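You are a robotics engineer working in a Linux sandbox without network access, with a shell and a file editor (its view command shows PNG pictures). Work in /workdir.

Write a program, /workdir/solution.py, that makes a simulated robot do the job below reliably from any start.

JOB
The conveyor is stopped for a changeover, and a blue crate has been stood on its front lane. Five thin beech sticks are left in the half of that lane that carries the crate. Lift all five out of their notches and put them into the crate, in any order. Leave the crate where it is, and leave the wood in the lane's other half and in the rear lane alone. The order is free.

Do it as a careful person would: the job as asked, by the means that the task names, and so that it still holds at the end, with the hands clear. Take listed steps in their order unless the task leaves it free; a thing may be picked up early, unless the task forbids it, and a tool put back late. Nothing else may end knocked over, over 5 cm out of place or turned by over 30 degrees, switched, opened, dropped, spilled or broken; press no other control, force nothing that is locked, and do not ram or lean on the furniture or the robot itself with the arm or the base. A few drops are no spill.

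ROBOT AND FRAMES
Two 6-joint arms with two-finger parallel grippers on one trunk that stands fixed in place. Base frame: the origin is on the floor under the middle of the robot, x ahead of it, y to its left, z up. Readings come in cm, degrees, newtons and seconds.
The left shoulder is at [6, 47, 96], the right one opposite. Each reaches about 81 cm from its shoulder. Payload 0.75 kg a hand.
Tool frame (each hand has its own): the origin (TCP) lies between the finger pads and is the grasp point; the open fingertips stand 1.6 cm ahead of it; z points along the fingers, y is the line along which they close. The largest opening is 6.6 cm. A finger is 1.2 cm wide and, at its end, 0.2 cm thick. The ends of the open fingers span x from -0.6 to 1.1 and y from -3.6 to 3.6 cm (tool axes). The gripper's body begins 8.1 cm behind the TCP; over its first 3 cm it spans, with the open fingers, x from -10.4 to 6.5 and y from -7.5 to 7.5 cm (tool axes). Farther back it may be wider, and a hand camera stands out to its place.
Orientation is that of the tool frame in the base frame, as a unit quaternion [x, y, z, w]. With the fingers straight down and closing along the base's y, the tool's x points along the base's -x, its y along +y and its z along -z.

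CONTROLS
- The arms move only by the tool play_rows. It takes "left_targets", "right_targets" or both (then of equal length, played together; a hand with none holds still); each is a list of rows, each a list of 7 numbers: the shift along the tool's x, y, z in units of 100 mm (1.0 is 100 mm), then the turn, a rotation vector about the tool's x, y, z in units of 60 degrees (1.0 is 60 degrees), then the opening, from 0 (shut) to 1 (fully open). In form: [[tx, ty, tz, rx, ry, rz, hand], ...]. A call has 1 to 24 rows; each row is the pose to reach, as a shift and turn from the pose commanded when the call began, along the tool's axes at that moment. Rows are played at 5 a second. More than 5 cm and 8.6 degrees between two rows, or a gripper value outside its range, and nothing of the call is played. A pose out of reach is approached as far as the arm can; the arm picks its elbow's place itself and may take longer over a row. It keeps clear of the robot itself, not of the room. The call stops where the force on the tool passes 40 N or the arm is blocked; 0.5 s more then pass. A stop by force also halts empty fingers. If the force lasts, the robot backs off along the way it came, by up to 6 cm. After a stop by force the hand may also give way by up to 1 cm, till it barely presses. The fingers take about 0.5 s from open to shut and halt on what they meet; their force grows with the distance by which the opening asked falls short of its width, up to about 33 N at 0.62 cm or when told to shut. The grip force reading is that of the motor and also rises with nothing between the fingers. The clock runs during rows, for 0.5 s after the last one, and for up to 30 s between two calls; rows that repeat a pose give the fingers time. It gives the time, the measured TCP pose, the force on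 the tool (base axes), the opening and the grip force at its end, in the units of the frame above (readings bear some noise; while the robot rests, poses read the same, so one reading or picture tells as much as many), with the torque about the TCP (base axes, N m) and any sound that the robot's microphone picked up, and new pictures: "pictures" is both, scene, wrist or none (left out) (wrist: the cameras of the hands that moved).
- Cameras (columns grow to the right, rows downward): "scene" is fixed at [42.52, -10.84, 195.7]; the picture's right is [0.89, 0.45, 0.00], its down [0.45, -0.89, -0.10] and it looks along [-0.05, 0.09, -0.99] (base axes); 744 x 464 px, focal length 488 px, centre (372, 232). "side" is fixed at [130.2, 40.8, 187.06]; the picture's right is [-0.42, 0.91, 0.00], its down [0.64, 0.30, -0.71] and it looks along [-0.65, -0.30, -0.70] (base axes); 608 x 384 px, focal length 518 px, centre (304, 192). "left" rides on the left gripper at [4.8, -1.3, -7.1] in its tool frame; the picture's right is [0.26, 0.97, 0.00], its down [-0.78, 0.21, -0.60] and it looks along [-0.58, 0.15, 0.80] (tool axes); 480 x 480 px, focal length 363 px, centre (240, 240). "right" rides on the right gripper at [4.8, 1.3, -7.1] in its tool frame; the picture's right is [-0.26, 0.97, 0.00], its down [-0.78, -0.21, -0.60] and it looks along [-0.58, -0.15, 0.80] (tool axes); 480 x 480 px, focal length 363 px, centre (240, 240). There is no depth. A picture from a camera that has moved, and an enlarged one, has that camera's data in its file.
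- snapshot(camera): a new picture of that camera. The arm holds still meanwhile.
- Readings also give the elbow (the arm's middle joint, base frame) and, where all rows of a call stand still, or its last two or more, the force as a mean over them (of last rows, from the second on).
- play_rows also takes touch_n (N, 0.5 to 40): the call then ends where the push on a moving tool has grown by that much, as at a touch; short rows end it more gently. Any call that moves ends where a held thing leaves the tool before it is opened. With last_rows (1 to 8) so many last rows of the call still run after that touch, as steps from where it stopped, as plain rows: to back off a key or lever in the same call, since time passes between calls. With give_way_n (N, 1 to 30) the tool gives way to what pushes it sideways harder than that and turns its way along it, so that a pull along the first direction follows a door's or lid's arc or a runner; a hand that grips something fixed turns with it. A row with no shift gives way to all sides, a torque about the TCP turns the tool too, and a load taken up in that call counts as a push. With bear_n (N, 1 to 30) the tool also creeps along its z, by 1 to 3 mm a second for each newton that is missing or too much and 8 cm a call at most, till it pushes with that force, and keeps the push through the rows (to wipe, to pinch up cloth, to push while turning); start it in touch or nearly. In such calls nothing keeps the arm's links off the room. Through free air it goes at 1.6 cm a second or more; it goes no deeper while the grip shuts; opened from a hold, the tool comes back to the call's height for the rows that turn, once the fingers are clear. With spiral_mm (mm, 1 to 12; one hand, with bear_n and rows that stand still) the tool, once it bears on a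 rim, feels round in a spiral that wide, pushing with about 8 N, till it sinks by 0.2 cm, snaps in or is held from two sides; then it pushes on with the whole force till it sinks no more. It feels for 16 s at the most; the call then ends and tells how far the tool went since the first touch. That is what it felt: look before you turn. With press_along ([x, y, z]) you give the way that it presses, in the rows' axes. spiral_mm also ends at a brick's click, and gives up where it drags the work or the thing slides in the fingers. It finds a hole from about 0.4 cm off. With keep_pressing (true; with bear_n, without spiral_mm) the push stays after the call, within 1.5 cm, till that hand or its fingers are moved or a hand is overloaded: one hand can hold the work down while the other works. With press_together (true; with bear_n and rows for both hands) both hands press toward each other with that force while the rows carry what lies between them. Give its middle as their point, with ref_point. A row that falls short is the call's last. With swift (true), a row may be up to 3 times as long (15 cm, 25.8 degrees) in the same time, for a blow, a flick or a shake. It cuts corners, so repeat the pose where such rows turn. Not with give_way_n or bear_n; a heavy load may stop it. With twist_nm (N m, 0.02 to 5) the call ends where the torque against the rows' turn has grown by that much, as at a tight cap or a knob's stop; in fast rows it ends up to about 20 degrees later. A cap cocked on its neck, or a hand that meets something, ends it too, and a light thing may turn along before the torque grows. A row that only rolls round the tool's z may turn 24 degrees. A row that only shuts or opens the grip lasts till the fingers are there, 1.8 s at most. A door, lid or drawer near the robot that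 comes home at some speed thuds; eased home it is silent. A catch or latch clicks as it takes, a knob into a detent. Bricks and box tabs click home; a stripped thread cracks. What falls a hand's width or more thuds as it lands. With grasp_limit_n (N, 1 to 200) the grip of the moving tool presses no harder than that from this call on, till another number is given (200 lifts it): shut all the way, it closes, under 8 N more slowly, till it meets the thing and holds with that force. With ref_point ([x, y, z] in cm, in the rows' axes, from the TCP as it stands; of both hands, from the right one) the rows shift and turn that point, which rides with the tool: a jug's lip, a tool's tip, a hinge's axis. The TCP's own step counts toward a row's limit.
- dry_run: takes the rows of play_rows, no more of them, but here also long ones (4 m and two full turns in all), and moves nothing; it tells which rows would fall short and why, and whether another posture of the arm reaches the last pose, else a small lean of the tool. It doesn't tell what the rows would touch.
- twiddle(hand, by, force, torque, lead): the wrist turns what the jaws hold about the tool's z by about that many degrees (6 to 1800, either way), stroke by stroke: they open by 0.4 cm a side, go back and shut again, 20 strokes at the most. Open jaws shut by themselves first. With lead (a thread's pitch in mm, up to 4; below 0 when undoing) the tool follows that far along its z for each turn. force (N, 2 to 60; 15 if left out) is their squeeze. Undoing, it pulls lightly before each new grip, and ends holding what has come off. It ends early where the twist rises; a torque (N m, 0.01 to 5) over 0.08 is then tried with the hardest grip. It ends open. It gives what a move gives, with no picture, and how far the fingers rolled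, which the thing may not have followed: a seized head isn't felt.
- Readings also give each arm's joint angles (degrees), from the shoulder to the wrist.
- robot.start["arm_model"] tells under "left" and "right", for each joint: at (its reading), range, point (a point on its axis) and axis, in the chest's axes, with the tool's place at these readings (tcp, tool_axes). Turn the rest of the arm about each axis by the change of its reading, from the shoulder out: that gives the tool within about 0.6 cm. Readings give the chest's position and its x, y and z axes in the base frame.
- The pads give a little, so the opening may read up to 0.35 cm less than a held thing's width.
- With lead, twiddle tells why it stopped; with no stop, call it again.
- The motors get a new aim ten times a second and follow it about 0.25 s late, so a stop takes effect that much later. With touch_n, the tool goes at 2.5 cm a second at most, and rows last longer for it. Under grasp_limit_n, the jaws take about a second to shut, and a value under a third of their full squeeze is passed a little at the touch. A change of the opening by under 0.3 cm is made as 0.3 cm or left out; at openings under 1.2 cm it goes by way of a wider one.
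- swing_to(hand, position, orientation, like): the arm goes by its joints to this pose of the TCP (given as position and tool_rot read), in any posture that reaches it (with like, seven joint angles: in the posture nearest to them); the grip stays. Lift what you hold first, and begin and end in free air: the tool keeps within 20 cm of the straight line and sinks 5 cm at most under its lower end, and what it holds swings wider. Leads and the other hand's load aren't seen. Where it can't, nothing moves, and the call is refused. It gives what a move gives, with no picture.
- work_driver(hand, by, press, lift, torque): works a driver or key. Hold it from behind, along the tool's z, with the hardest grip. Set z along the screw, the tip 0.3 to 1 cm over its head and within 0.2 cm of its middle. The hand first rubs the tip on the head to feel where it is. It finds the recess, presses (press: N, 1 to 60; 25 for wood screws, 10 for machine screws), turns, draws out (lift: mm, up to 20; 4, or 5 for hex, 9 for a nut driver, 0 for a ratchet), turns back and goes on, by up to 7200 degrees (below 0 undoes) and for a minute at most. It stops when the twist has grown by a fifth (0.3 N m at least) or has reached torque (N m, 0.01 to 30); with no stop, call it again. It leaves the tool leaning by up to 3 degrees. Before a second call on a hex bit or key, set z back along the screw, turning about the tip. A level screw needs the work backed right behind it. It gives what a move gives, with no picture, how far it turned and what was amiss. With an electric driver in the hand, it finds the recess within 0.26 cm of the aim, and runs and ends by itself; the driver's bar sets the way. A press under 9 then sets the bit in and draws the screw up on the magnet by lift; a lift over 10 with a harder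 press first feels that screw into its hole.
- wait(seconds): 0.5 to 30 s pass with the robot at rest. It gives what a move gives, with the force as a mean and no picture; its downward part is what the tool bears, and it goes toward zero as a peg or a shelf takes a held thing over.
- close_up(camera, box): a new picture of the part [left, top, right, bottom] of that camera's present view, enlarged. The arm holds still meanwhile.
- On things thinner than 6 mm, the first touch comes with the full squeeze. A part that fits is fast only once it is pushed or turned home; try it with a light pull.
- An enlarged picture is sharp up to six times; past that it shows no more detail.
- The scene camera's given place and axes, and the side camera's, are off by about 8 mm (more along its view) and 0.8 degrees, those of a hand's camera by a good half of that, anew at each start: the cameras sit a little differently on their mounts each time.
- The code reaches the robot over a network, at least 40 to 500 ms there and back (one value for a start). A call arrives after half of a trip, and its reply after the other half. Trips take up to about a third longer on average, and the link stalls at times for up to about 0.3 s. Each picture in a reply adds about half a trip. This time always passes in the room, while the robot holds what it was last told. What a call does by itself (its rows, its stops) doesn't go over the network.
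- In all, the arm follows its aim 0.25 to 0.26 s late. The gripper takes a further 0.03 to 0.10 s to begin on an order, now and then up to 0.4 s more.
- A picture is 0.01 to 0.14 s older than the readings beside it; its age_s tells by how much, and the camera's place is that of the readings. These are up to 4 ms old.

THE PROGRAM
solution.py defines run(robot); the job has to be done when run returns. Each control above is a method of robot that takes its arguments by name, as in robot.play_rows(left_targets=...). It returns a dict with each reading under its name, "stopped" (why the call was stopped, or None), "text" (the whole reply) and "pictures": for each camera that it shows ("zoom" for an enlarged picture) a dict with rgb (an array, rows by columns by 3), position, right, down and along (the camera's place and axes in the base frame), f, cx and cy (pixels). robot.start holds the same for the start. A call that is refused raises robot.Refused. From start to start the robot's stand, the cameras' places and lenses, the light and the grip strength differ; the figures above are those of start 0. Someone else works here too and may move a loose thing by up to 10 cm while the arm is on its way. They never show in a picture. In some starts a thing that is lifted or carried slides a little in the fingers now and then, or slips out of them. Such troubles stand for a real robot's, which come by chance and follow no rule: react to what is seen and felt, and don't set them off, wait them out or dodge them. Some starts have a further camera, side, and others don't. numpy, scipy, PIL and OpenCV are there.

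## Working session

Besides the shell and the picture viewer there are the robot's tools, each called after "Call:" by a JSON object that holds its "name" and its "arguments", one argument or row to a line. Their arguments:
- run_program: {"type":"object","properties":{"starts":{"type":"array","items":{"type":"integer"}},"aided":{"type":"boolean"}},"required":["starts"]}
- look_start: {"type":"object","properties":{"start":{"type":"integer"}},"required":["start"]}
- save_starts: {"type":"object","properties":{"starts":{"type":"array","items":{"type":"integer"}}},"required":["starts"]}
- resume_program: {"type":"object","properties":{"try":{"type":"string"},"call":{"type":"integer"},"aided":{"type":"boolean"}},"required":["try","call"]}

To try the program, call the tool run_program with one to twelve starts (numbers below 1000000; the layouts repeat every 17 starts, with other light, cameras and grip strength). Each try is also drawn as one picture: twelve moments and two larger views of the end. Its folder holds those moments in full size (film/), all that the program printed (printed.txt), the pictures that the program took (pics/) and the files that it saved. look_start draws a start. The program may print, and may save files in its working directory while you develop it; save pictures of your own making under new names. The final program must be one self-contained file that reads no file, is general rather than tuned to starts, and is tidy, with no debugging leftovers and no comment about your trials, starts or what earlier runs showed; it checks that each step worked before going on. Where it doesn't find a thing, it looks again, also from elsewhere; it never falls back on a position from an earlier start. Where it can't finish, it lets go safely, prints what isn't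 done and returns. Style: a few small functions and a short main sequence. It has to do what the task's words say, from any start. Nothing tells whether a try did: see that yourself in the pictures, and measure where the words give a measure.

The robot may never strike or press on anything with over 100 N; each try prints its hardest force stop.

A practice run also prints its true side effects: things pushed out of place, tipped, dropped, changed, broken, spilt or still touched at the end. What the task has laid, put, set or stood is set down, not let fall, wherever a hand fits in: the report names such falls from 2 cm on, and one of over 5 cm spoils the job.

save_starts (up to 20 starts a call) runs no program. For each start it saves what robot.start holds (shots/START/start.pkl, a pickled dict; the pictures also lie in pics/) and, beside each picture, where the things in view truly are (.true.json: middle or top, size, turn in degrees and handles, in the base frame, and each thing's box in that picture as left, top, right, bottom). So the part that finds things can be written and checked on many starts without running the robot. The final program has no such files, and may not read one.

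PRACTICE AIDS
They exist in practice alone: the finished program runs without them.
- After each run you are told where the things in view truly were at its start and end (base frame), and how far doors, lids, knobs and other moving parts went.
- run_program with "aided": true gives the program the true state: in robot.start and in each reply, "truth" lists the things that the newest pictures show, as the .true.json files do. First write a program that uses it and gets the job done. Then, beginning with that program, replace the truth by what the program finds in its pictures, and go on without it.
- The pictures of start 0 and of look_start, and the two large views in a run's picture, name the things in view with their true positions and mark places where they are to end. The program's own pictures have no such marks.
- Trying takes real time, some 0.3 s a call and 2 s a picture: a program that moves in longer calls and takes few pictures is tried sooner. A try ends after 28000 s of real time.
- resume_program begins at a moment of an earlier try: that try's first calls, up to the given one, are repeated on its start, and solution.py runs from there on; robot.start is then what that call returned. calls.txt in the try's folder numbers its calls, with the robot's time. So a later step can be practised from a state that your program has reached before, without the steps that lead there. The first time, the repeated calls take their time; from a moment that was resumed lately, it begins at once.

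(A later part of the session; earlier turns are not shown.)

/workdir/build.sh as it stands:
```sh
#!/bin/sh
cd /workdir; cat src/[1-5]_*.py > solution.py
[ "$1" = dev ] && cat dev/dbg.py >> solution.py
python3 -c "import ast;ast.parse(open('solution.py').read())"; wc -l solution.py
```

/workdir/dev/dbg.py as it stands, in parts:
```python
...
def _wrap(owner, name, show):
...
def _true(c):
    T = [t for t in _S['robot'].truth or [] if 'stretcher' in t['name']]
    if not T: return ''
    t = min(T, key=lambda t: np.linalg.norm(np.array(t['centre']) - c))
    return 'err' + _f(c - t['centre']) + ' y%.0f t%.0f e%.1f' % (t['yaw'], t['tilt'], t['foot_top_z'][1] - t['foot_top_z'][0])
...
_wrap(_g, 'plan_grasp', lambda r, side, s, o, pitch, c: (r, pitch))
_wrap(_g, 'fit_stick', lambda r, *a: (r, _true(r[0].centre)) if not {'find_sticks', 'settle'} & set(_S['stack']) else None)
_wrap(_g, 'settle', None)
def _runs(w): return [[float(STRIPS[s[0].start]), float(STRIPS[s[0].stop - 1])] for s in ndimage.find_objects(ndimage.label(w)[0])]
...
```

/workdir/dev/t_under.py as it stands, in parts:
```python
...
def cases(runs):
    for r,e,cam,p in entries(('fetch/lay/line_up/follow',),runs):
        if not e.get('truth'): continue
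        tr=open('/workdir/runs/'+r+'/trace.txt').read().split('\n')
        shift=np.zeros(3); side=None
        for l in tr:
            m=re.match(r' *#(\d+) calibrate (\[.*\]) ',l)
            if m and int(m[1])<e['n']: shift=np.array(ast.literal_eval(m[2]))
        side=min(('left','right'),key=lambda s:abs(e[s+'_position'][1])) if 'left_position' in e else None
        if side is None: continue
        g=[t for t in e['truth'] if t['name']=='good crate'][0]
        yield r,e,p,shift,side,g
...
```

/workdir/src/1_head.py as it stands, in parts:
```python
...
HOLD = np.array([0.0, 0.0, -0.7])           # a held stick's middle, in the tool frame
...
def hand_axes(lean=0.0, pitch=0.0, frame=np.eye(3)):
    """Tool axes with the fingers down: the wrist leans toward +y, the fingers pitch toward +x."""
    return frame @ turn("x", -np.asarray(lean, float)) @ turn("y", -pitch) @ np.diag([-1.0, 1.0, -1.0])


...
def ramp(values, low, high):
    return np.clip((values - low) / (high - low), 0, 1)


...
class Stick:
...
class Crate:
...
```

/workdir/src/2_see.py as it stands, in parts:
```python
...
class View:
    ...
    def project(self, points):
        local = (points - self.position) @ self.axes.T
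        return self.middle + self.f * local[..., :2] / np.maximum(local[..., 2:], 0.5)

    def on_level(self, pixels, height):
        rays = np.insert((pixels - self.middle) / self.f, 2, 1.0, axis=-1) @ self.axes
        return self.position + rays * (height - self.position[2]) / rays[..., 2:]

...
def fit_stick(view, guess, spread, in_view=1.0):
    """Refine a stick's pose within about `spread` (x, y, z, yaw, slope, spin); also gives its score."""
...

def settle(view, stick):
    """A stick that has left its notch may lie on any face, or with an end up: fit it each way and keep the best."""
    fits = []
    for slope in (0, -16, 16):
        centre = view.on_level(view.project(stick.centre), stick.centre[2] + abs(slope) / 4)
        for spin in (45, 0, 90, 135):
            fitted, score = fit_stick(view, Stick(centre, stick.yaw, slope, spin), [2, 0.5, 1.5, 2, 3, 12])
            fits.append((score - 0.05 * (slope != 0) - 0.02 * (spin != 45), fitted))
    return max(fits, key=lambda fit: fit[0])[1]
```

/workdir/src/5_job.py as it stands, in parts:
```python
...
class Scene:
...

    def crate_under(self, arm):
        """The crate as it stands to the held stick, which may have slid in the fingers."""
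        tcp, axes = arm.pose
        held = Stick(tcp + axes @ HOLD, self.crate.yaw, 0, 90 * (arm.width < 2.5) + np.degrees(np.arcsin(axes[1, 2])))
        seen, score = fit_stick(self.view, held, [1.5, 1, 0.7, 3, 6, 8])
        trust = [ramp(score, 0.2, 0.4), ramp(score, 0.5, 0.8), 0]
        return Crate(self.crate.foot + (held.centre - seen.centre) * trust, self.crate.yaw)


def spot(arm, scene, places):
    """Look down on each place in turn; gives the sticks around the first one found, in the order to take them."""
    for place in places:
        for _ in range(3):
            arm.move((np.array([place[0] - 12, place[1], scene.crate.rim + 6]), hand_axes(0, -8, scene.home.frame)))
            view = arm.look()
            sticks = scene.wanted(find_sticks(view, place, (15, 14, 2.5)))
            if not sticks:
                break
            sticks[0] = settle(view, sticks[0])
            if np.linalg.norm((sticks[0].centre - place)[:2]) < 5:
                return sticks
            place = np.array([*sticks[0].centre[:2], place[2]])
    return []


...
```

```bash
cd /workdir/dev && python3 - <<'EOF'
s=open('t_under.py').read()
s=s.replace("""        side=min(('left','right'),key=lambda s:abs(e[s+'_position'][1])) if 'left_position' in e else None
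        if side is None: continue
""","""        m=[m for m in pickle.load(open('/workdir/runs/'+r+'/moves.pkl','rb')) if m[0]<e['n']][-1]
        side=m[2]; e[side+'_position'],e[side+'_tool_rot'],e[side+'_gripper_width']=m[3],m[4],m[6]
""")
open('t_under.py','w').write(s)
EOF
python3 t_under.py '012_*'
```

```text
012 20 21 l want [0.6,-1.9] | 0.20 [-0.1,-1.7] | 0.20 [-0.1,-1.7] 
012 20 69 l want [0.0,-2.0] | 0.27 [-2.7,-1.3] | 0.27 [-2.7,-1.3] 
012 20 120 l want [-0.1,-1.6] | 0.29 [-2.4,-1.6] | 0.29 [-2.4,-1.6] 
012 20 180 r want [-1.7,-1.3] | 0.75 [-2.0,1.6] | 0.77 [-2.2,-1.6] 14
012 20 230 r want [-1.3,-1.2] | 0.74 [-2.0,-1.4] | 0.74 [-2.0,-1.4] 
012 3 21 l want [0.3,-2.2] | 0.56 [-0.4,-2.2] | 0.56 [-0.4,-2.2] 
012 3 71 l want [0.0,-2.3] | 0.36 [-0.4,-2.2] | 0.36 [-0.4,-2.2] 
012 3 122 l want [-0.4,-2.2] | 0.40 [-0.7,-2.2] | 0.40 [-0.7,-2.2] 
012 3 183 r want [-1.5,-1.6] | 0.85 [-2.0,-1.7] | 0.85 [-2.0,-1.7] 
012 3 233 r want [-1.5,-1.9] | 0.41 [-2.2,-3.4] | 0.41 [-2.2,-3.4] 
012 4 21 l want [0.2,0.3] | 1.07 [0.4,0.3] | 1.07 [0.4,0.3] 
012 4 71 l want [-0.5,0.3] | 0.97 [-0.2,0.2] | 0.97 [-0.2,0.2] 
012 4 120 l want [-0.4,1.4] | 1.05 [-0.4,1.9] | 1.05 [-0.4,1.9] 
012 4 181 r want [-1.1,0.9] | 0.53 [-1.0,0.8] | 0.53 [-1.0,0.8] 
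012 4 230 r want [-0.9,0.5] | 0.30 [-0.5,0.5] | 0.30 [-0.5,0.5] 
012 5 21 l want [0.0,-0.7] | 0.92 [0.2,-0.6] | 0.92 [0.2,-0.6] 
012 5 70 l want [-0.2,-0.5] | 0.93 [-0.1,-0.5] | 0.93 [-0.1,-0.5] 
012 5 119 l want [-0.5,-0.3] | 0.92 [-0.4,-0.3] | 0.92 [-0.4,-0.3] 
012 5 179 r want [-1.2,-0.7] | 0.91 [-1.1,-0.8] | 0.91 [-1.1,-0.8] 
012 5 229 r want [-1.3,-0.5] | 0.84 [-1.0,-0.6] | 0.84 [-1.0,-0.6] 
rms [[0.89, 1.39], [0.5, 1.32], [0.51, 1.19]] max [[1.7, 2.3], [1.1, 2.6], [1.1, 2.3]]
```

```bash
cd /workdir && cat > dev/ed.py <<'EOF'
def sub(path, a, b):
    s=open(path).read(); assert s.count(a)==1,(path,a,s.count(a)); open(path,'w').write(s.replace(a,b))
def block(path, start, end, new):
    s=open(path).read(); a=s.index(start); b=s.index(end,a) if end else len(s); open(path,'w').write(s[:a]+new+s[b:])
EOF
python3 - <<'EOF'
import sys; sys.path.insert(0,'dev')
from ed import *
block('src/5_job.py','    def crate_under(','def spot(','''    def crate_under(self, arm):
        """The crate as it stands to the held stick, which may have slid or swung in the fingers."""
        tcp, axes = arm.pose
        centre, lean = tcp + axes @ HOLD, -np.arcsin(axes[1, 2])
        guesses = [Stick(centre, self.crate.yaw - swing * np.sin(lean), swing * np.cos(lean),
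                         90 * (arm.width < 2.5) - np.degrees(lean)) for swing in (0, -14, 14)]
        seen, score = likeliest(self.view, guesses, [0, 0.05, 0.05], [1.5, 1, 0.7, 3, 6, 8])
        trust = [ramp(score, 0.25, 0.45), ramp(score, 0.1, 0.3), 0]
        return Crate(self.crate.foot + (centre - seen.centre) * trust, self.crate.yaw)


''')
block('src/2_see.py','def settle',None,'''def likeliest(view, guesses, handicaps, spread):
    """The best of the fits from several guesses, each marked down by its handicap; also gives its score."""
    fits = [fit_stick(view, guess, spread) for guess in guesses]
    return fits[np.argmax([score - handicap for (_, score), handicap in zip(fits, handicaps)])]


def settle(view, stick):
    """Fit a stick anew: once out of its notch, it may lie on any face, or with one end up."""
    ways = [(slope, spin) for slope in (0, -16, 16) for spin in (45, 0, 90, 135)]
    guesses = [Stick(view.on_level(view.project(stick.centre), stick.centre[2] + abs(slope) / 4), stick.yaw, slope, spin)
               for slope, spin in ways]
    handicaps = [0.05 * (slope != 0) + 0.02 * (spin != 45) for slope, spin in ways]
    return likeliest(view, guesses, handicaps, [2, 0.5, 1.5, 2, 3, 12])[0]
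''')
sub('dev/dbg.py',"{'find_sticks', 'settle'}","{'find_sticks', 'likeliest'}")
sub('dev/dbg.py',"_wrap(_g, 'settle', None)","_wrap(_g, 'likeliest', lambda r, *a: (r, _true(r[0].centre)))")
EOF
cd dev; python3 - <<'EOF'
from off import *
for lean in (30,-30):
    ax=hand_axes(lean,12); d=Rotation.from_rotvec(ax[:,1]*14,degrees=True).apply([1,0,0])
    L=-np.arcsin(ax[1,2]); print(np.degrees([np.arctan2(d[1],d[0]),-np.arcsin(d[2]),L]), -14*np.sin(L),14*np.cos(L))
EOF
cd ..; ./build.sh dev
```

```text
[-7.10606044 12.09366827 29.27972332] -6.847033205136639 12.211393707835166
[  7.10606044  12.09366827 -29.27972332] 6.847033205136639 12.211393707835166
820 solution.py
```

Call:
{"name": "run_program", "arguments": {
  "starts": [8,9,10,12,14,15,16,45,62,101,102,103],
  "aided": true
}}

```text
start 8: the program ran to its end; ended at 389 s after 249 calls; force stops 0; side effects: none; picture: runs/013_start8/film.png
truly, at the start (base frame, cm): thin beech stretcher middle [54.5, 25.1, 72.5], turned 0.0 degrees; good crate top [47.0, 1.5, 75.0], turned 0.0 degrees; thin beech stretcher middle [54.6, 31.8, 72.5], turned 0.0 degrees; thin beech stretcher middle [54.5, 38.5, 72.5], turned 0.0 degrees; stained beech stretcher middle [54.4, -28.9, 72.5], turned 0.0 degrees; thin beech stretcher middle [54.6, -35.6, 72.5], turned 0.0 degrees; blue crate middle [47.0, 1.5, 82.3], turned 0.0 degrees
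truly, at the end (base frame, cm): thin beech stretcher middle [45.8, -1.7, 76.6], turned 8.0 degrees; good crate top [46.6, 1.7, 75.0], turned 0.0 degrees; thin beech stretcher middle [46.6, -6.0, 76.6], turned 5.0 degrees; thin beech stretcher middle [46.8, -8.8, 75.9], turned 4.0 degrees; stained beech stretcher middle [45.3, 8.7, 76.6], turned -2.0 degrees; thin beech stretcher middle [44.5, 3.6, 76.6], turned 2.0 degrees; pressure knob middle [32.5, -55.7, 70.5], turned to 1440.0 degrees (shut 0.0, open 1440.0)
truly, parts that move: pressure knob turns from 0 (shut) to 1440 (open) degrees: 1440 at the start, 1440 to 1440 on the way, 1440 at the end; walking beam slides from 0 (shut) to 67 (open) mm: 0 at the start, 0 to 0 on the way, 0 at the end; beam lift slides from 0 (shut) to 61 (open) mm: -0 at the start, -0 to -0 on the way, -0 at the end
All five sticks are in the crate.

start 9: the program ran to its end; ended at 390 s after 259 calls; force stops 0; side effects: none; picture: runs/013_start9/film.png
truly, at the start (base frame, cm): thin beech stretcher middle [49.5, 25.1, 72.5], turned 0.0 degrees; good crate top [42.0, 1.5, 75.0], turned 0.0 degrees; thin beech stretcher middle [49.6, 31.8, 72.5], turned 0.0 degrees; thin beech stretcher middle [49.4, 38.6, 72.5], turned 0.0 degrees; stained beech stretcher middle [49.4, -28.8, 72.5], turned 0.0 degrees; thin beech stretcher middle [49.6, -35.6, 72.5], turned 0.0 degrees; blue crate middle [42.0, 1.5, 82.3], turned 0.0 degrees
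truly, at the end (base frame, cm): thin beech stretcher middle [40.4, -3.0, 76.6], turned 4.0 degrees; good crate top [41.9, 1.5, 75.0], turned 0.0 degrees; thin beech stretcher middle [40.4, -6.7, 76.6], turned 3.0 degrees; thin beech stretcher middle [40.5, -8.6, 76.6], turned 3.0 degrees; stained beech stretcher middle [40.3, 6.9, 75.9], turned 0.0 degrees; thin beech stretcher middle [40.3, 2.2, 76.6], turned 4.0 degrees; pressure knob middle [27.5, -55.7, 70.5], turned to 1440.0 degrees (shut 0.0, open 1440.0)
truly, parts that move: pressure knob turns from 0 (shut) to 1440 (open) degrees: 1440 at the start, 1440 to 1440 on the way, 1440 at the end; walking beam slides from 0 (shut) to 67 (open) mm: 0 at the start, 0 to 0 on the way, 0 at the end; beam lift slides from 0 (shut) to 61 (open) mm: -0 at the start, -0 to -0 on the way, -0 at the end
All five sticks are in the crate.

start 10: the program ran to its end; ended at 356 s after 255 calls; force stops 0; side effects: none; picture: runs/013_start10/film.png
truly, at the start (base frame, cm): thin beech stretcher middle [54.5, 20.1, 72.5], turned 0.0 degrees; good crate top [47.0, -3.5, 75.0], turned 0.0 degrees; thin beech stretcher middle [54.6, 26.8, 72.5], turned 0.0 degrees; thin beech stretcher middle [54.4, 33.6, 72.5], turned 0.0 degrees; stained beech stretcher middle [54.4, -33.8, 72.5], turned 0.0 degrees; thin beech stretcher middle [54.6, -40.6, 72.5], turned 0.0 degrees; blue crate middle [47.0, -3.5, 82.3], turned 0.0 degrees
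truly, at the end (base frame, cm): thin beech stretcher middle [45.0, -6.3, 76.6], turned 2.0 degrees; good crate top [46.7, -2.8, 75.0], turned 0.0 degrees; thin beech stretcher middle [45.3, -11.0, 76.6], turned 7.0 degrees; thin beech stretcher middle [45.2, -13.1, 76.6], turned 7.0 degrees; stained beech stretcher middle [44.8, 3.8, 75.9], turned 1.0 degrees; thin beech stretcher middle [45.4, -0.9, 76.6], turned -1.0 degrees
truly, parts that move: walking beam slides from 0 (shut) to 67 (open) mm: 0 at the start, 0 to 0 on the way, 0 at the end; beam lift slides from 0 (shut) to 61 (open) mm: -0 at the start, -0 to -0 on the way, -0 at the end; pressure knob turns from 0 (shut) to 1440 (open) degrees: 1440 at the start, 1440 to 1440 on the way, 1440 at the end
All five sticks are in the crate.

start 12: the program ran to its end; ended at 346 s after 257 calls; force stops 0; side effects: none; picture: runs/013_start12/film.png
truly, at the start (base frame, cm): thin beech stretcher middle [54.5, 20.1, 72.5], turned 0.0 degrees; good crate top [47.0, -3.5, 75.0], turned 0.0 degrees; thin beech stretcher middle [54.6, 26.8, 72.5], turned 0.0 degrees; thin beech stretcher middle [54.4, 33.6, 72.5], turned 0.0 degrees; stained beech stretcher middle [54.4, -33.8, 72.5], turned 0.0 degrees; thin beech stretcher middle [54.6, -40.6, 72.5], turned 0.0 degrees; blue crate middle [47.0, -3.5, 82.3], turned 0.0 degrees
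truly, at the end (base frame, cm): thin beech stretcher middle [45.3, -6.5, 76.6], turned 1.0 degrees; good crate top [46.8, -3.3, 75.0], turned 0.0 degrees; thin beech stretcher middle [45.1, -9.1, 76.6], turned 0.0 degrees; thin beech stretcher middle [45.4, -13.0, 76.6], turned 3.0 degrees; stained beech stretcher middle [46.3, 3.2, 76.6], turned -5.0 degrees; thin beech stretcher middle [45.2, -0.7, 76.6], turned 1.0 degrees
truly, parts that move: walking beam slides from 0 (shut) to 67 (open) mm: 0 at the start, 0 to 0 on the way, 0 at the end; beam lift slides from 0 (shut) to 61 (open) mm: -0 at the start, -0 to -0 on the way, -0 at the end; pressure knob turns from 0 (shut) to 1440 (open) degrees: 1440 at the start, 1440 to 1440 on the way, 1440 at the end
All five sticks are in the crate.

start 14: the program ran to its end; ended at 384 s after 264 calls; force stops 0; side effects: none; picture: runs/013_start14/film.png
truly, at the start (base frame, cm): thin beech stretcher middle [54.5, 25.1, 72.5], turned 0.0 degrees; good crate top [47.0, 1.5, 75.0], turned 0.0 degrees; thin beech stretcher middle [54.6, 31.8, 72.5], turned 0.0 degrees; thin beech stretcher middle [54.4, 38.6, 72.5], turned 0.0 degrees; stained beech stretcher middle [54.4, -28.8, 72.5], turned 0.0 degrees; thin beech stretcher middle [54.6, -35.6, 72.5], turned 0.0 degrees; blue crate middle [47.0, 1.5, 82.3], turned 0.0 degrees
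truly, at the end (base frame, cm): thin beech stretcher middle [45.1, -3.0, 76.6], turned -3.0 degrees; good crate top [46.7, 1.1, 75.0], turned 0.0 degrees; thin beech stretcher middle [45.0, -6.6, 76.6], turned -1.0 degrees; thin beech stretcher middle [45.0, -8.9, 76.6], turned -1.0 degrees; stained beech stretcher middle [45.2, 8.7, 76.6], turned -1.0 degrees; thin beech stretcher middle [45.1, 3.2, 76.6], turned -1.0 degrees; pressure knob middle [32.5, -55.7, 70.5], turned to 1440.0 degrees (shut 0.0, open 1440.0)
truly, parts that move: pressure knob turns from 0 (shut) to 1440 (open) degrees: 1440 at the start, 1440 to 1440 on the way, 1440 at the end; walking beam slides from 0 (shut) to 67 (open) mm: 0 at the start, 0 to 0 on the way, 0 at the end; beam lift slides from 0 (shut) to 61 (open) mm: -0 at the start, -0 to -0 on the way, -0 at the end
All five sticks are in the crate.

start 15: the program ran to its end; ended at 460 s after 268 calls; force stops 0; side effects: none; picture: runs/013_start15/film.png
truly, at the start (base frame, cm): thin beech stretcher middle [54.5, 25.1, 72.5], turned 0.0 degrees; good crate top [47.0, 1.5, 75.0], turned 0.0 degrees; thin beech stretcher middle [54.6, 31.8, 72.5], turned 0.0 degrees; thin beech stretcher middle [54.4, 38.6, 72.5], turned 0.0 degrees; stained beech stretcher middle [54.4, -28.8, 72.5], turned 0.0 degrees; thin beech stretcher middle [54.6, -35.6, 72.5], turned 0.0 degrees; blue crate middle [47.0, 1.5, 82.3], turned 0.0 degrees
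truly, at the end (base frame, cm): thin beech stretcher middle [45.6, -2.9, 75.9], turned 0.0 degrees; good crate top [46.7, 1.5, 75.0], turned 0.0 degrees; thin beech stretcher middle [44.7, -5.6, 76.6], turned -1.0 degrees; thin beech stretcher middle [45.3, -9.4, 76.6], turned 3.0 degrees; stained beech stretcher middle [50.8, 10.3, 76.6], turned -3.0 degrees; thin beech stretcher middle [45.3, 2.5, 76.6], turned -2.0 degrees; pressure knob middle [32.5, -55.7, 70.5], turned to 1440.0 degrees (shut 0.0, open 1440.0)
truly, parts that move: pressure knob turns from 0 (shut) to 1440 (open) degrees: 1440 at the start, 1440 to 1440 on the way, 1440 at the end; walking beam slides from 0 (shut) to 67 (open) mm: 0 at the start, 0 to 0 on the way, 0 at the end; beam lift slides from 0 (shut) to 61 (open) mm: -0 at the start, -0 to -0 on the way, -0 at the end
All five sticks are in the crate.

start 16: the program ran to its end; ended at 336 s after 272 calls; force stops 0; side effects: none; picture: runs/013_start16/film.png
truly, at the start (base frame, cm): thin beech stretcher middle [54.5, 25.1, 72.5], turned 0.0 degrees; good crate top [47.0, 1.5, 75.0], turned 0.0 degrees; thin beech stretcher middle [54.6, 31.8, 72.5], turned 0.0 degrees; thin beech stretcher middle [54.4, 38.6, 72.5], turned 0.0 degrees; stained beech stretcher middle [54.4, -28.8, 72.5], turned 0.0 degrees; thin beech stretcher middle [54.6, -35.6, 72.5], turned 0.0 degrees; blue crate middle [47.0, 1.5, 82.3], turned 0.0 degrees
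truly, at the end (base frame, cm): thin beech stretcher middle [45.3, -3.1, 76.6], turned 4.0 degrees; good crate top [46.9, 1.6, 75.0], turned 0.0 degrees; thin beech stretcher middle [45.4, -6.0, 76.6], turned 3.0 degrees; thin beech stretcher middle [45.8, -9.1, 76.6], turned 6.0 degrees; stained beech stretcher middle [45.1, 7.1, 75.9], turned 0.0 degrees; thin beech stretcher middle [46.7, 1.4, 76.6], turned 1.0 degrees; pressure knob middle [32.5, -55.7, 70.5], turned to 1440.0 degrees (shut 0.0, open 1440.0)
truly, parts that move: pressure knob turns from 0 (shut) to 1440 (open) degrees: 1440 at the start, 1440 to 1440 on the way, 1440 at the end; walking beam slides from 0 (shut) to 67 (open) mm: 0 at the start, 0 to 0 on the way, 0 at the end; beam lift slides from 0 (shut) to 61 (open) mm: -0 at the start, -0 to -0 on the way, -0 at the end
All five sticks are in the crate.

start 45: the program ran to its end; ended at 327 s after 242 calls; force stops 0; side effects: none; picture: runs/013_start45/film.png
truly, at the start (base frame, cm): thin beech stretcher middle [59.5, 20.1, 72.5], turned 0.0 degrees; good crate top [52.0, -3.5, 75.0], turned 0.0 degrees; thin beech stretcher middle [59.6, 26.8, 72.5], turned 0.0 degrees; thin beech stretcher middle [59.4, 33.6, 72.5], turned 0.0 degrees; stained beech stretcher middle [59.4, -33.8, 72.5], turned 0.0 degrees; thin beech stretcher middle [59.6, -40.6, 72.5], turned 0.0 degrees; blue crate middle [52.0, -3.5, 82.3], turned 0.0 degrees
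truly, at the end (base frame, cm): thin beech stretcher middle [48.9, -6.9, 76.6], turned -3.0 degrees; good crate top [51.7, -3.3, 75.0], turned 0.0 degrees; thin beech stretcher middle [50.3, -11.1, 76.6], turned -5.0 degrees; thin beech stretcher middle [48.8, -14.1, 76.6], turned -5.0 degrees; stained beech stretcher middle [50.2, 5.1, 76.6], turned -1.0 degrees; thin beech stretcher middle [49.9, -0.7, 76.6], turned -1.0 degrees
truly, parts that move: walking beam slides from 0 (shut) to 67 (open) mm: 0 at the start, 0 to 0 on the way, 0 at the end; beam lift slides from 0 (shut) to 61 (open) mm: -0 at the start, -0 to -0 on the way, -0 at the end; pressure knob turns from 0 (shut) to 1440 (open) degrees: 1440 at the start, 1440 to 1440 on the way, 1440 at the end
All five sticks are in the crate.

start 62: the program ran to its end; ended at 411 s after 246 calls; force stops 0; side effects: none; picture: runs/013_start62/film.png
truly, at the start (base frame, cm): thin beech stretcher middle [59.5, 20.1, 72.5], turned 0.0 degrees; good crate top [52.0, -3.5, 75.0], turned 0.0 degrees; thin beech stretcher middle [59.6, 26.8, 72.5], turned 0.0 degrees; thin beech stretcher middle [59.4, 33.6, 72.5], turned 0.0 degrees; stained beech stretcher middle [59.4, -33.8, 72.5], turned 0.0 degrees; thin beech stretcher middle [59.6, -40.6, 72.5], turned 0.0 degrees; blue crate middle [52.0, -3.5, 82.3], turned 0.0 degrees
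truly, at the end (base frame, cm): thin beech stretcher middle [49.4, -6.9, 76.6], turned -1.0 degrees; good crate top [51.7, -3.2, 75.0], turned 0.0 degrees; thin beech stretcher middle [50.0, -10.2, 76.6], turned 5.0 degrees; thin beech stretcher middle [51.1, -12.9, 75.9], turned 6.0 degrees; stained beech stretcher middle [50.2, 5.2, 76.6], turned 1.0 degrees; thin beech stretcher middle [50.3, -0.7, 76.6], turned 0.0 degrees
truly, parts that move: walking beam slides from 0 (shut) to 67 (open) mm: 0 at the start, 0 to 0 on the way, 0 at the end; beam lift slides from 0 (shut) to 61 (open) mm: -0 at the start, -0 to -0 on the way, -0 at the end; pressure knob turns from 0 (shut) to 1440 (open) degrees: 1440 at the start, 1440 to 1440 on the way, 1440 at the end
All five sticks are in the crate.

start 101: the program ran to its end; ended at 322 s after 256 calls; force stops 0; side effects: none; picture: runs/013_start101/film.png
truly, at the start (base frame, cm): thin beech stretcher middle [54.5, 25.1, 72.5], turned 0.0 degrees; good crate top [47.0, 1.5, 75.0], turned 0.0 degrees; thin beech stretcher middle [54.6, 31.8, 72.5], turned 0.0 degrees; thin beech stretcher middle [54.5, 38.5, 72.5], turned 0.0 degrees; stained beech stretcher middle [54.4, -28.9, 72.5], turned 0.0 degrees; thin beech stretcher middle [54.6, -35.6, 72.5], turned 0.0 degrees; blue crate middle [47.0, 1.5, 82.3], turned 0.0 degrees
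truly, at the end (base frame, cm): thin beech stretcher middle [45.0, -3.9, 76.6], turned 1.0 degrees; good crate top [46.6, 2.0, 75.0], turned 0.0 degrees; thin beech stretcher middle [45.1, -5.8, 76.6], turned 1.0 degrees; thin beech stretcher middle [45.4, -7.8, 76.6], turned 1.0 degrees; stained beech stretcher middle [45.1, 6.7, 76.6], turned -1.0 degrees; thin beech stretcher middle [45.2, 1.3, 75.9], turned 2.0 degrees; pressure knob middle [32.5, -55.7, 70.5], turned to 1440.0 degrees (shut 0.0, open 1440.0)
truly, parts that move: pressure knob turns from 0 (shut) to 1440 (open) degrees: 1440 at the start, 1440 to 1440 on the way, 1440 at the end; walking beam slides from 0 (shut) to 67 (open) mm: 0 at the start, 0 to 0 on the way, 0 at the end; beam lift slides from 0 (shut) to 61 (open) mm: -0 at the start, -0 to -0 on the way, -0 at the end
All five sticks are in the crate.

start 102: the program ran to its end; ended at 377 s after 257 calls; force stops 0; side effects: none; picture: runs/013_start102/film.png
truly, at the start (base frame, cm): thin beech stretcher middle [49.5, 25.1, 72.5], turned 0.0 degrees; good crate top [42.0, 1.5, 75.0], turned 0.0 degrees; thin beech stretcher middle [49.6, 31.8, 72.5], turned 0.0 degrees; thin beech stretcher middle [49.4, 38.6, 72.5], turned 0.0 degrees; stained beech stretcher middle [49.4, -28.8, 72.5], turned 0.0 degrees; thin beech stretcher middle [49.6, -35.6, 72.5], turned 0.0 degrees; blue crate middle [42.0, 1.5, 82.3], turned 0.0 degrees
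truly, at the end (base frame, cm): thin beech stretcher middle [40.0, -3.6, 76.6], turned 1.0 degrees; good crate top [41.9, 1.5, 75.0], turned 0.0 degrees; thin beech stretcher middle [39.9, -6.9, 76.6], turned 3.0 degrees; thin beech stretcher middle [40.2, -9.3, 76.6], turned 3.0 degrees; stained beech stretcher middle [39.9, 7.2, 76.6], turned 7.0 degrees; thin beech stretcher middle [40.4, 2.0, 76.6], turned 4.0 degrees; pressure knob middle [27.5, -55.7, 70.5], turned to 1440.0 degrees (shut 0.0, open 1440.0)
truly, parts that move: pressure knob turns from 0 (shut) to 1440 (open) degrees: 1440 at the start, 1440 to 1440 on the way, 1440 at the end; walking beam slides from 0 (shut) to 67 (open) mm: 0 at the start, 0 to 0 on the way, 0 at the end; beam lift slides from 0 (shut) to 61 (open) mm: -0 at the start, -0 to -0 on the way, -0 at the end
All five sticks are in the crate.

start 103: the program ran to its end; ended at 358 s after 252 calls; force stops 0; side effects: none; picture: runs/013_start103/film.png
truly, at the start (base frame, cm): thin beech stretcher middle [54.5, 20.1, 72.5], turned 0.0 degrees; good crate top [47.0, -3.5, 75.0], turned 0.0 degrees; thin beech stretcher middle [54.6, 26.8, 72.5], turned 0.0 degrees; thin beech stretcher middle [54.5, 33.5, 72.5], turned 0.0 degrees; stained beech stretcher middle [54.4, -33.9, 72.5], turned 0.0 degrees; thin beech stretcher middle [54.5, -40.6, 72.5], turned 0.0 degrees; blue crate middle [47.0, -3.5, 82.3], turned 0.0 degrees
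truly, at the end (base frame, cm): thin beech stretcher middle [44.8, -5.3, 76.6], turned 5.0 degrees; good crate top [46.8, -3.1, 75.0], turned 0.0 degrees; thin beech stretcher middle [45.7, -10.9, 76.6], turned 3.0 degrees; thin beech stretcher middle [45.3, -13.6, 75.9], turned 3.0 degrees; stained beech stretcher middle [45.4, 2.9, 75.9], turned -2.0 degrees; thin beech stretcher middle [45.2, 0.0, 76.6], turned -2.0 degrees
truly, parts that move: walking beam slides from 0 (shut) to 67 (open) mm: 0 at the start, 0 to 0 on the way, 0 at the end; beam lift slides from 0 (shut) to 61 (open) mm: -0 at the start, -0 to -0 on the way, -0 at the end; pressure knob turns from 0 (shut) to 1440 (open) degrees: 1440 at the start, 1440 to 1440 on the way, 1440 at the end
All five sticks are in the crate.
```

```bash
cd /workdir && cat > dev/anom.py <<'EOF'
import sys, re, ast, glob, numpy as np
for d in sorted(glob.glob('/workdir/runs/'+sys.argv[1])):
    out=[]
    for l in open(d+'/trace.txt'):
        l=l.rstrip(); flag=False
        if re.search(r'!#|False|MOVED|put_back|line_up None',l): flag=True
        m=re.search(r'land True ([-\d.]+)',l)
        if m and abs(float(m[1]))>2.0: flag=True
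        m=re.search(r'(fit_stick|likeliest) \[\[.*\] ([\d.]+)\] err(\[.*?\]) y(\S+) t(\S+) e(\S+)',l)
        if m:
            e=np.array(ast.literal_eval(m[3]))
            if np.abs(e).max()>2.3 or (m[1]=='fit_stick' and float(m[2])<0.75) or float(m[6])>9: flag=True
        m=re.search(r'crate_under (\[.*?\])',l)
        if m and np.abs(ast.literal_eval(m[1])).max()>2.5: flag=True
        m=re.search(r'pick True w ([\d.]+)',l)
        if m and not 1.55<float(m[1])<1.95: flag=True
        m=re.search(r'calibrate (\[.*?\]) 1$',l)
        if m and np.abs(ast.literal_eval(m[1])).max()>3.3: flag=True
        if flag: out.append(l.strip()[:150])
    print('==',d.split('/')[-1],open(d+'/trace.txt').read().split()[-1]); 
    for o in out: print('  ',o)
EOF
python3 dev/anom.py '013_*'
```

```text
== 013_start10 30.89
== 013_start101 32.29
== 013_start102 35.18
== 013_start103 28.9
   #226 likeliest [[[46.2,-5.9,98.5],-0.2,4.0,102.4] 0.29] err[0.3,-2.8,-0.9] y-3 t107 e3.6
== 013_start12 29.44
   #120 likeliest [[[44.5,1.0,99.4],-2.8,-6.7,78.4] 0.92] err[-1.0,-0.5,2.5] y-1 t78 e3.9
   #175 pick True w 1.5
   #225 pick True w 1.5
   #230 likeliest [[[46.7,0.1,98.9],-1.4,-28.0,111.4] 0.53] err[-1.1,0.1,0.3] y23 t116 e18.2
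== 013_start14 31.86
   #72 likeliest [[[46.1,2.6,98.1],-5.3,-0.5,73.1] 0.81] err[0.6,0.8,2.7] y-5 t73 e9.6
   #89 land True 2.03
   #98 land True 2.15
== 013_start15 37.06
   !#115 t201 [fetch lay] left [53.3,25.5,88.1] w 0.0 the held thing left the tool; the comm []
   #117 fetch left 2 -> False
   #130 pick True w 3.31
== 013_start16 32.31
   #236 land True 3.93
   #244 land True 3.85
== 013_start45 29.49
   #109 likeliest [[[51.7,0.5,98.8],5.2,-7.0,55.3] 1.0] err[0.8,0.1,-0.5] y4 t56 e9.5
== 013_start62 30.79
   #16 pick True w 3.03
   #63 pick True w 1.55
   #68 likeliest [[[51.7,1.6,97.0],-0.4,-3.5,61.5] 0.95] err[0.0,0.7,-2.5] y-1 t59 e4.1
== 013_start8 30.13
   #7 likeliest [[[54.6,41.5,72.3],-5.2,0.3,49.1] 0.92] err[0.1,3.0,-0.2] y0 t45 e3.6
== 013_start9 30.95
   #175 pick True w 1.48
   #226 pick True w 1.48
```

```bash
cd /workdir && sed -n '/#10[0-9] places/,$p' runs/013_start15/trace.txt | cut -c1-190 | head -48; echo; sed -n '/#2[01][0-9] places/,$p' runs/013_start16/trace.txt | cut -c1-230 | head -18;  sed -n '/#2[01][0-9] places/,$p' runs/013_start12/trace.txt | cut -c1-230 | head -14; head -12 runs/013_start62/trace.txt | cut -c1-200
```

```text
 #101 places [[54.2,25.3,72.4]] crate [[46.4,1.6,73.7],-0.6] err[-0.5,-0.1,-0.1] wood [[-12.5 -9.75] [-7.25 -4.25]]
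  #104 likeliest [[[53.9,25.8,72.7],2.4,-1.1,45.8] 0.95] err[-0.6,0.7,0.2] y0 t45 e3.6
 #104 spot 4 [[[53.9,25.8,72.7],2.4,-1.1,45.8]]
  #105 plan_grasp [25.0 6.6] 12
   #109 fit_stick [[[53.6,25.4,72.6],2.9,-0.2,46.2] 0.95] err[-0.9,0.3,0.1] y0 t45 e3.6
   #111 fit_stick [[[53.3,25.5,72.6],3.0,-0.2,47.6] 0.94] err[-1.2,0.4,0.1] y0 t45 e3.6
 #113 pick True w 1.87
 #113 calibrate [0.4,-0.0,1.6] 3
   !#115 t201 [fetch lay] left [53.3,25.5,88.1] w 0.0 the held thing left the tool; the comm []
#117 fetch left 2 -> False
 #118 places [[52.9,24.2,72.4]] crate [[46.2,1.7,73.7],-0.6] err[-0.7,-0.0,-0.1] wood [[-12.5 -9.75] [-7.25 -4.25]]
  #121 likeliest [[[52.7,24.8,73.3],6.4,-0.9,11.0] 0.88] err[-0.5,0.8,-0.6] y4 t176 e3.9
 #121 spot 4 [[[52.7,24.8,73.3],6.4,-0.9,11.0]]
  #122 plan_grasp [22.5 6.6] 12
   #126 fit_stick [[[52.2,24.2,73.7],7.3,2.3,0.6] 0.95] err[-1.0,0.2,-0.2] y4 t176 e3.9
   #128 fit_stick [[[52.1,24.3,73.9],7.0,3.6,-2.8] 0.94] err[-1.1,0.3,0.0] y4 t176 e3.9
 #130 pick True w 3.31
 #130 calibrate [0.4,-0.0,1.6] 3
    #135 likeliest [[[45.6,1.8,99.3],0.2,0.7,-31.9] 0.39] err[-0.7,-0.6,0.8] y-3 t176 e2.5
   #135 crate_under [-0.5,0.8,0.0] err[-1.2,0.8,-0.1]
  #135 line_up D[[44.5,1.4,76.6] -0.56 -2.2] w 3.31
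  #158 set_down True [0.4,-0.0,0.4]
#166 fetch left 2 -> True
 #167 places [] crate [[46.2,1.8,73.7],-0.7] err[-0.7,-0.0,-0.1] wood [[-12.75 -5.75] [-4.0 -0.25]]
 #174 spot 3 []
#176 fetch left 3 -> None
 #177 places [[53.5,-29.0,72.4] [53.5,-35.8,72.4]] crate [[46.2,1.8,73.7],-0.7] err[-0.7,-0.0,-0.1] wood [[-12.5 -9.5] [-9.0 -5.75] [-4.0 -0.25]]
  #180 likeliest [[[55.1,-30.4,73.4],1.0,-1.7,39.4] 0.92] err[0.7,-1.6,0.9] y0 t45 e3.6
 #180 spot 5 [[[55.1,-30.4,73.4],1.0,-1.7,39.4] [[55.3,-37.1,73.8],1.3,-2.2,39.8]]
  #181 plan_grasp [20.0 6.6] 18
   #185 fit_stick [[[55.4,-27.8,73.4],2.3,-2.0,40.5] 1.0] err[1.0,1.0,0.9] y0 t45 e3.6
   #187 fit_stick [[[55.5,-27.5,73.5],2.7,-2.1,40.6] 0.92] err[1.1,1.3,1.0] y0 t45 e3.6
 #189 pick True w 1.82
 #189 calibrate [0.5,0.0,1.7] 4
    #194 likeliest [[[43.8,3.7,100.0],-0.4,-2.6,123.9] 0.97] err[-0.6,0.4,0.6] y-1 t126 e4.7
   #194 crate_under [1.0,0.1,0.0] err[0.5,0.2,-0.0]
  #194 line_up D[[46.3,6.2,76.8] 7.73 -2.12] w 1.82
  #216 set_down True [0.2,0.1,0.3]
#224 fetch right 3 -> True
 #225 places [[53.7,-35.7,72.5]] crate [[46.3,1.5,73.8],-0.4] err[-0.4,0.0,-0.0] wood [[-12.5 -5.75] [-4.0 0.0] [3.5 6.0]]
  #228 likeliest [[[54.8,-37.3,73.4],1.0,-0.8,39.5] 0.96] err[0.2,-1.7,0.9] y0 t45 e3.6
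 #228 spot 4 [[[54.8,-37.3,73.4],1.0,-0.8,39.5]]
  #229 plan_grasp [27.5 6.6] 18
   #233 fit_stick [[[55.2,-34.4,73.5],2.8,-2.4,41.6] 0.95] err[0.6,1.2,1.0] y0 t45 e3.6
   #235 fit_stick [[[54.9,-34.1,73.4],3.7,-3.1,41.9] 0.93] err[0.3,1.5,0.9] y0 t45 e3.6
 #237 pick True w 1.82
 #237 calibrate [0.7,0.1,1.8] 5
    #242 likeliest [[[44.9,1.2,100.2],-0.3,2.5,118.9] 0.79] err[-0.5,0.5,0.9] y0 t118 e5.4

 #206 places [[54.0,-35.8,72.1]] crate [[46.5,1.9,73.4],0.1] err[-0.4,0.3,-0.4] wood [[-13.0 -6.75] [-5.0 -2.25] [2.25 5.75]]
  #209 likeliest [[[55.0,-35.8,72.9],-1.1,-1.0,45.3] 1.02] err[0.4,-0.2,0.4] y0 t45 e3.6
 #209 spot 4 [[[55.0,-35.8,72.9],-1.1,-1.0,45.3]]
  #210 plan_grasp [20.0 6.6] 24
   #214 fit_stick [[[54.8,-35.4,72.2],-0.5,-1.4,46.5] 0.95] err[0.2,0.2,-0.3] y0 t45 e3.6
   #216 fit_stick [[[55.0,-35.6,72.1],0.1,-2.1,46.2] 0.92] err[0.4,-0.0,-0.4] y0 t45 e3.6
 #218 pick True w 1.8
 #218 calibrate [-1.3,2.4,0.8] 5
    #223 likeliest [[[44.3,0.7,98.4],6.6,-5.4,105.6] 0.73] err[-0.7,1.5,-0.3] y0 t98 e3.8
   #223 crate_under [1.0,-1.2,0.0] err[0.7,-0.9,-0.4]
  #223 line_up D[[46.5,0.7,76.4] 0.78 7.23] w 1.8
   #236 land True 3.93
   #244 land True 3.85
  #261 set_down True [0.2,2.2,0.8]
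#269 fetch right 4 -> True
 #270 places [] crate [[46.6,2.0,73.4],0.1] err[-0.3,0.4,-0.4] wood [[-13.0 -3.75] [-1.75 0.5] [3.5 7.0]]
#270 fetch right 5 -> None
 #271 places [] crate [[46.6,2.0,73.4],0.1] err[-0.3,0.4,-0.4] wood [[-13.0 -3.75] [-1.75 0.5] [3.5 7.0]]
 #213 places [[53.6,-40.8,72.6]] crate [[46.1,-3.1,73.9],0.3] err[-0.7,0.2,0.1] wood [[-11.0 -8.25] [-7.0 -4.5] [-3.25 -0.25] [4.75 8.25]]
  #216 likeliest [[[53.9,-39.6,71.6],3.7,1.3,44.6] 1.02] err[-0.7,1.0,-0.9] y0 t45 e3.6
 #216 spot 4 [[[53.9,-39.6,71.6],3.7,1.3,44.6]]
  #217 plan_grasp [20.0 6.6] 12
   #221 fit_stick [[[53.6,-40.8,72.2],4.6,0.1,43.7] 0.91] err[-1.0,-0.2,-0.3] y0 t45 e3.6
   #223 fit_stick [[[53.3,-40.9,71.8],4.5,-0.2,43.1] 0.94] err[-1.3,-0.3,-0.7] y0 t45 e3.6
 #225 pick True w 1.5
 #225 calibrate [-2.4,0.7,-0.5] 4
    #230 likeliest [[[46.7,0.1,98.9],-1.4,-28.0,111.4] 0.53] err[-1.1,0.1,0.3] y23 t116 e18.2
   #230 crate_under [-1.8,-1.0,0.0] err[-2.6,-0.8,-0.3]
  #230 line_up D[[42.9,-1.4,76.5] -1.57 0.56] w 1.71
  #246 set_down True [0.0,0.7,0.3]
#254 fetch right 4 -> True
 #255 places [] crate [[46.0,-3.2,73.5],0.3] err[-0.8,0.1,-0.3] wood [[-11.0 -8.25] [-7.0 -2.0] [1.5 8.5]]
 #4 places [[58.1,33.8,74.5] [58.1,27.2,74.5] [58.0,20.5,74.5]] crate [[51.6,-2.8,75.8],-0.3] err[-0.4,0.7,2.0] wood []
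  #7 likeliest [[[58.7,34.2,71.3],0.9,-0.4,42.9] 0.94] err[-0.7,0.6,-1.2] y0 t45 e3.6
 #7 spot 6 [[[58.7,34.2,71.3],0.9,-0.4,42.9] [[58.9,27.4,71.2],1.2,-1.0,42.9]]
  #8 plan_grasp [0.0 6.6] 24
   #12 fit_stick [[[58.8,34.4,71.4],0.8,-1.7,42.2] 0.94] err[-0.6,0.8,-1.1] y0 t45 e3.6
   #14 fit_stick [[[58.9,34.4,71.6],1.1,-0.5,41.9] 0.9] err[-0.5,0.8,-0.9] y0 t45 e3.6
 #16 pick True w 3.03
 #16 calibrate [0.8,0.6,-2.9] 1
    #21 likeliest [[[51.7,-0.2,98.0],0.2,4.3,-14.5] 0.82] err[-0.0,1.1,-1.2] y0 t12 e4.2
   #21 crate_under [-0.6,-1.0,0.0] err[-0.2,0.3,-0.9]
  #21 line_up D[[50.7,-4.4,75.9] -6.44 1.4] w 3.0
   #35 land True 1.2
```

View /workdir/runs/013_start15/film.png

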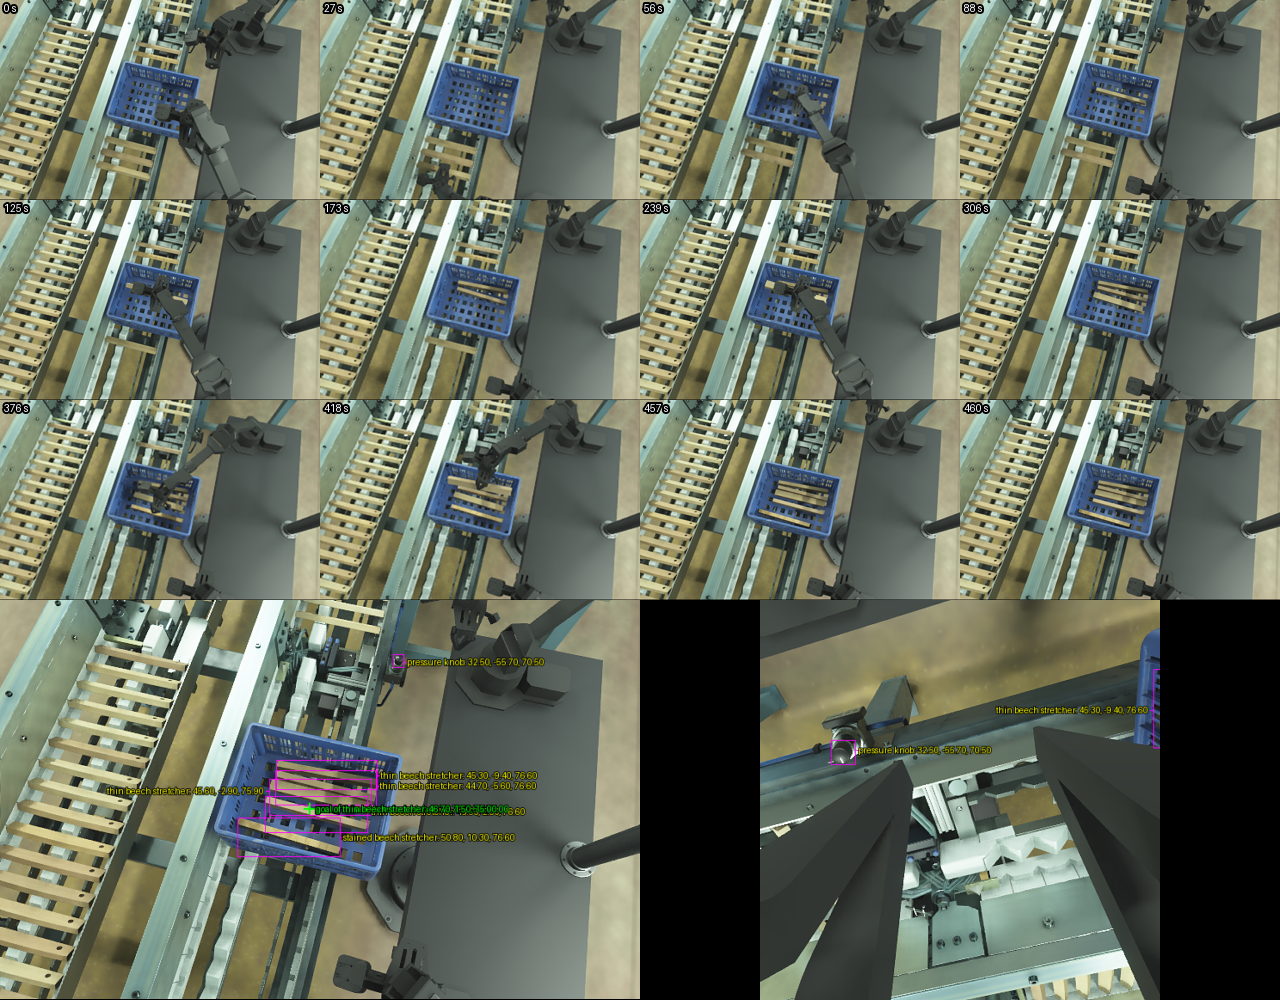

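```bash
cd /workdir/dev && python3 - <<'EOF'
import pickle
L=pickle.load(open('../runs/013_start15/log.pkl','rb'))
for e in L:
    if e['n']>185:
        print(e['n'],e['tag'],[(t['centre'],t['yaw'],t['tilt']) for t in e['truth'] if 'stained' in t['name']])
M=pickle.load(open('../runs/013_start15/moves.pkl','rb'))
for m in M:
    if 205<m[0]<225: print(m[0],m[1][6:],m[3],m[5],m[6])
EOF
```

```text
187 fetch/pick/approach [([54.4, -28.8, 72.5], 0.0, 45)]
194 fetch/lay/line_up/follow [([44.4, 3.3, 99.4], -1.0, 126)]
225 fetch/follow [([45.1, 6.3, 76.6], -3.0, 90)]
228 fetch/spot [([45.1, 6.3, 76.6], -3.0, 90)]
229 fetch/follow [([45.1, 6.3, 76.6], -3.0, 90)]
233 fetch/pick/approach [([45.1, 6.3, 76.6], -3.0, 90)]
235 fetch/pick/approach [([45.1, 6.3, 76.6], -3.0, 90)]
242 fetch/lay/line_up/follow [([45.1, 6.3, 76.6], -3.0, 90)]
266 fetch/follow [([50.8, 10.3, 76.6], -3.0, 90)]
267 fetch/follow [([50.8, 10.3, 76.6], -3.0, 90)]
268 fetch/follow [([50.8, 10.3, 76.6], -3.0, 90)]
206 lay/set_down/land [46.35, 6.22, 77.09] [-11.3, -13.7, 3.9] 1.82
207 lay/set_down/land [46.44, 6.34, 77.06] [-9.5, -11.0, 6.3] 1.82
208 lay/set_down/land [46.56, 6.5, 77.03] [-16.7, -22.6, 12.4] 1.82
209 lay/set_down/land [46.57, 6.5, 77.03] [18.1, 23.8, -1.2] 1.82
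210 lay/set_down [46.32, 6.16, 77.02] [17.1, 24.1, -5.0] 1.82
211 lay/set_down [46.31, 7.51, 77.98] [-19.4, -28.3, 3.9] 1.82
212 lay/set_down/land [46.28, 7.53, 77.45] [-12.9, -18.5, 3.8] 1.82
213 lay/set_down/land [46.28, 7.58, 77.04] [-13.6, -18.2, 6.4] 1.82
214 lay/set_down/land [46.38, 7.66, 77.06] [-18.1, -25.2, 8.8] 1.82
215 lay/set_down/land [46.47, 7.81, 77.05] [-18.5, -25.0, 11.9] 1.82
216 lay/set_down/land [46.46, 7.79, 77.05] [8.7, 11.4, -0.5] 1.82
217 lay [46.32, 8.04, 77.48] [-0.4, 1.4, 1.7] 3.86
218 lay [44.65, 5.53, 79.31] [18.8, 25.4, -6.5] 3.94
219 lay [46.01, 6.02, 82.39] [-11.2, -13.2, -3.3] 3.94
220 lay [46.17, 5.66, 85.5] [18.4, 26.2, -2.9] 3.94
221 lay [46.16, 5.33, 89.53] [17.3, 24.5, -0.9] 3.94
222 lay [46.29, 4.85, 93.16] [9.9, 12.6, -3.6] 3.94
223 lay [46.24, 4.38, 97.5] [-2.9, -2.4, -8.6] 3.94
224  [21.91, -37.43, 107.78] [7.8, 5.9, 6.7] 3.94
```

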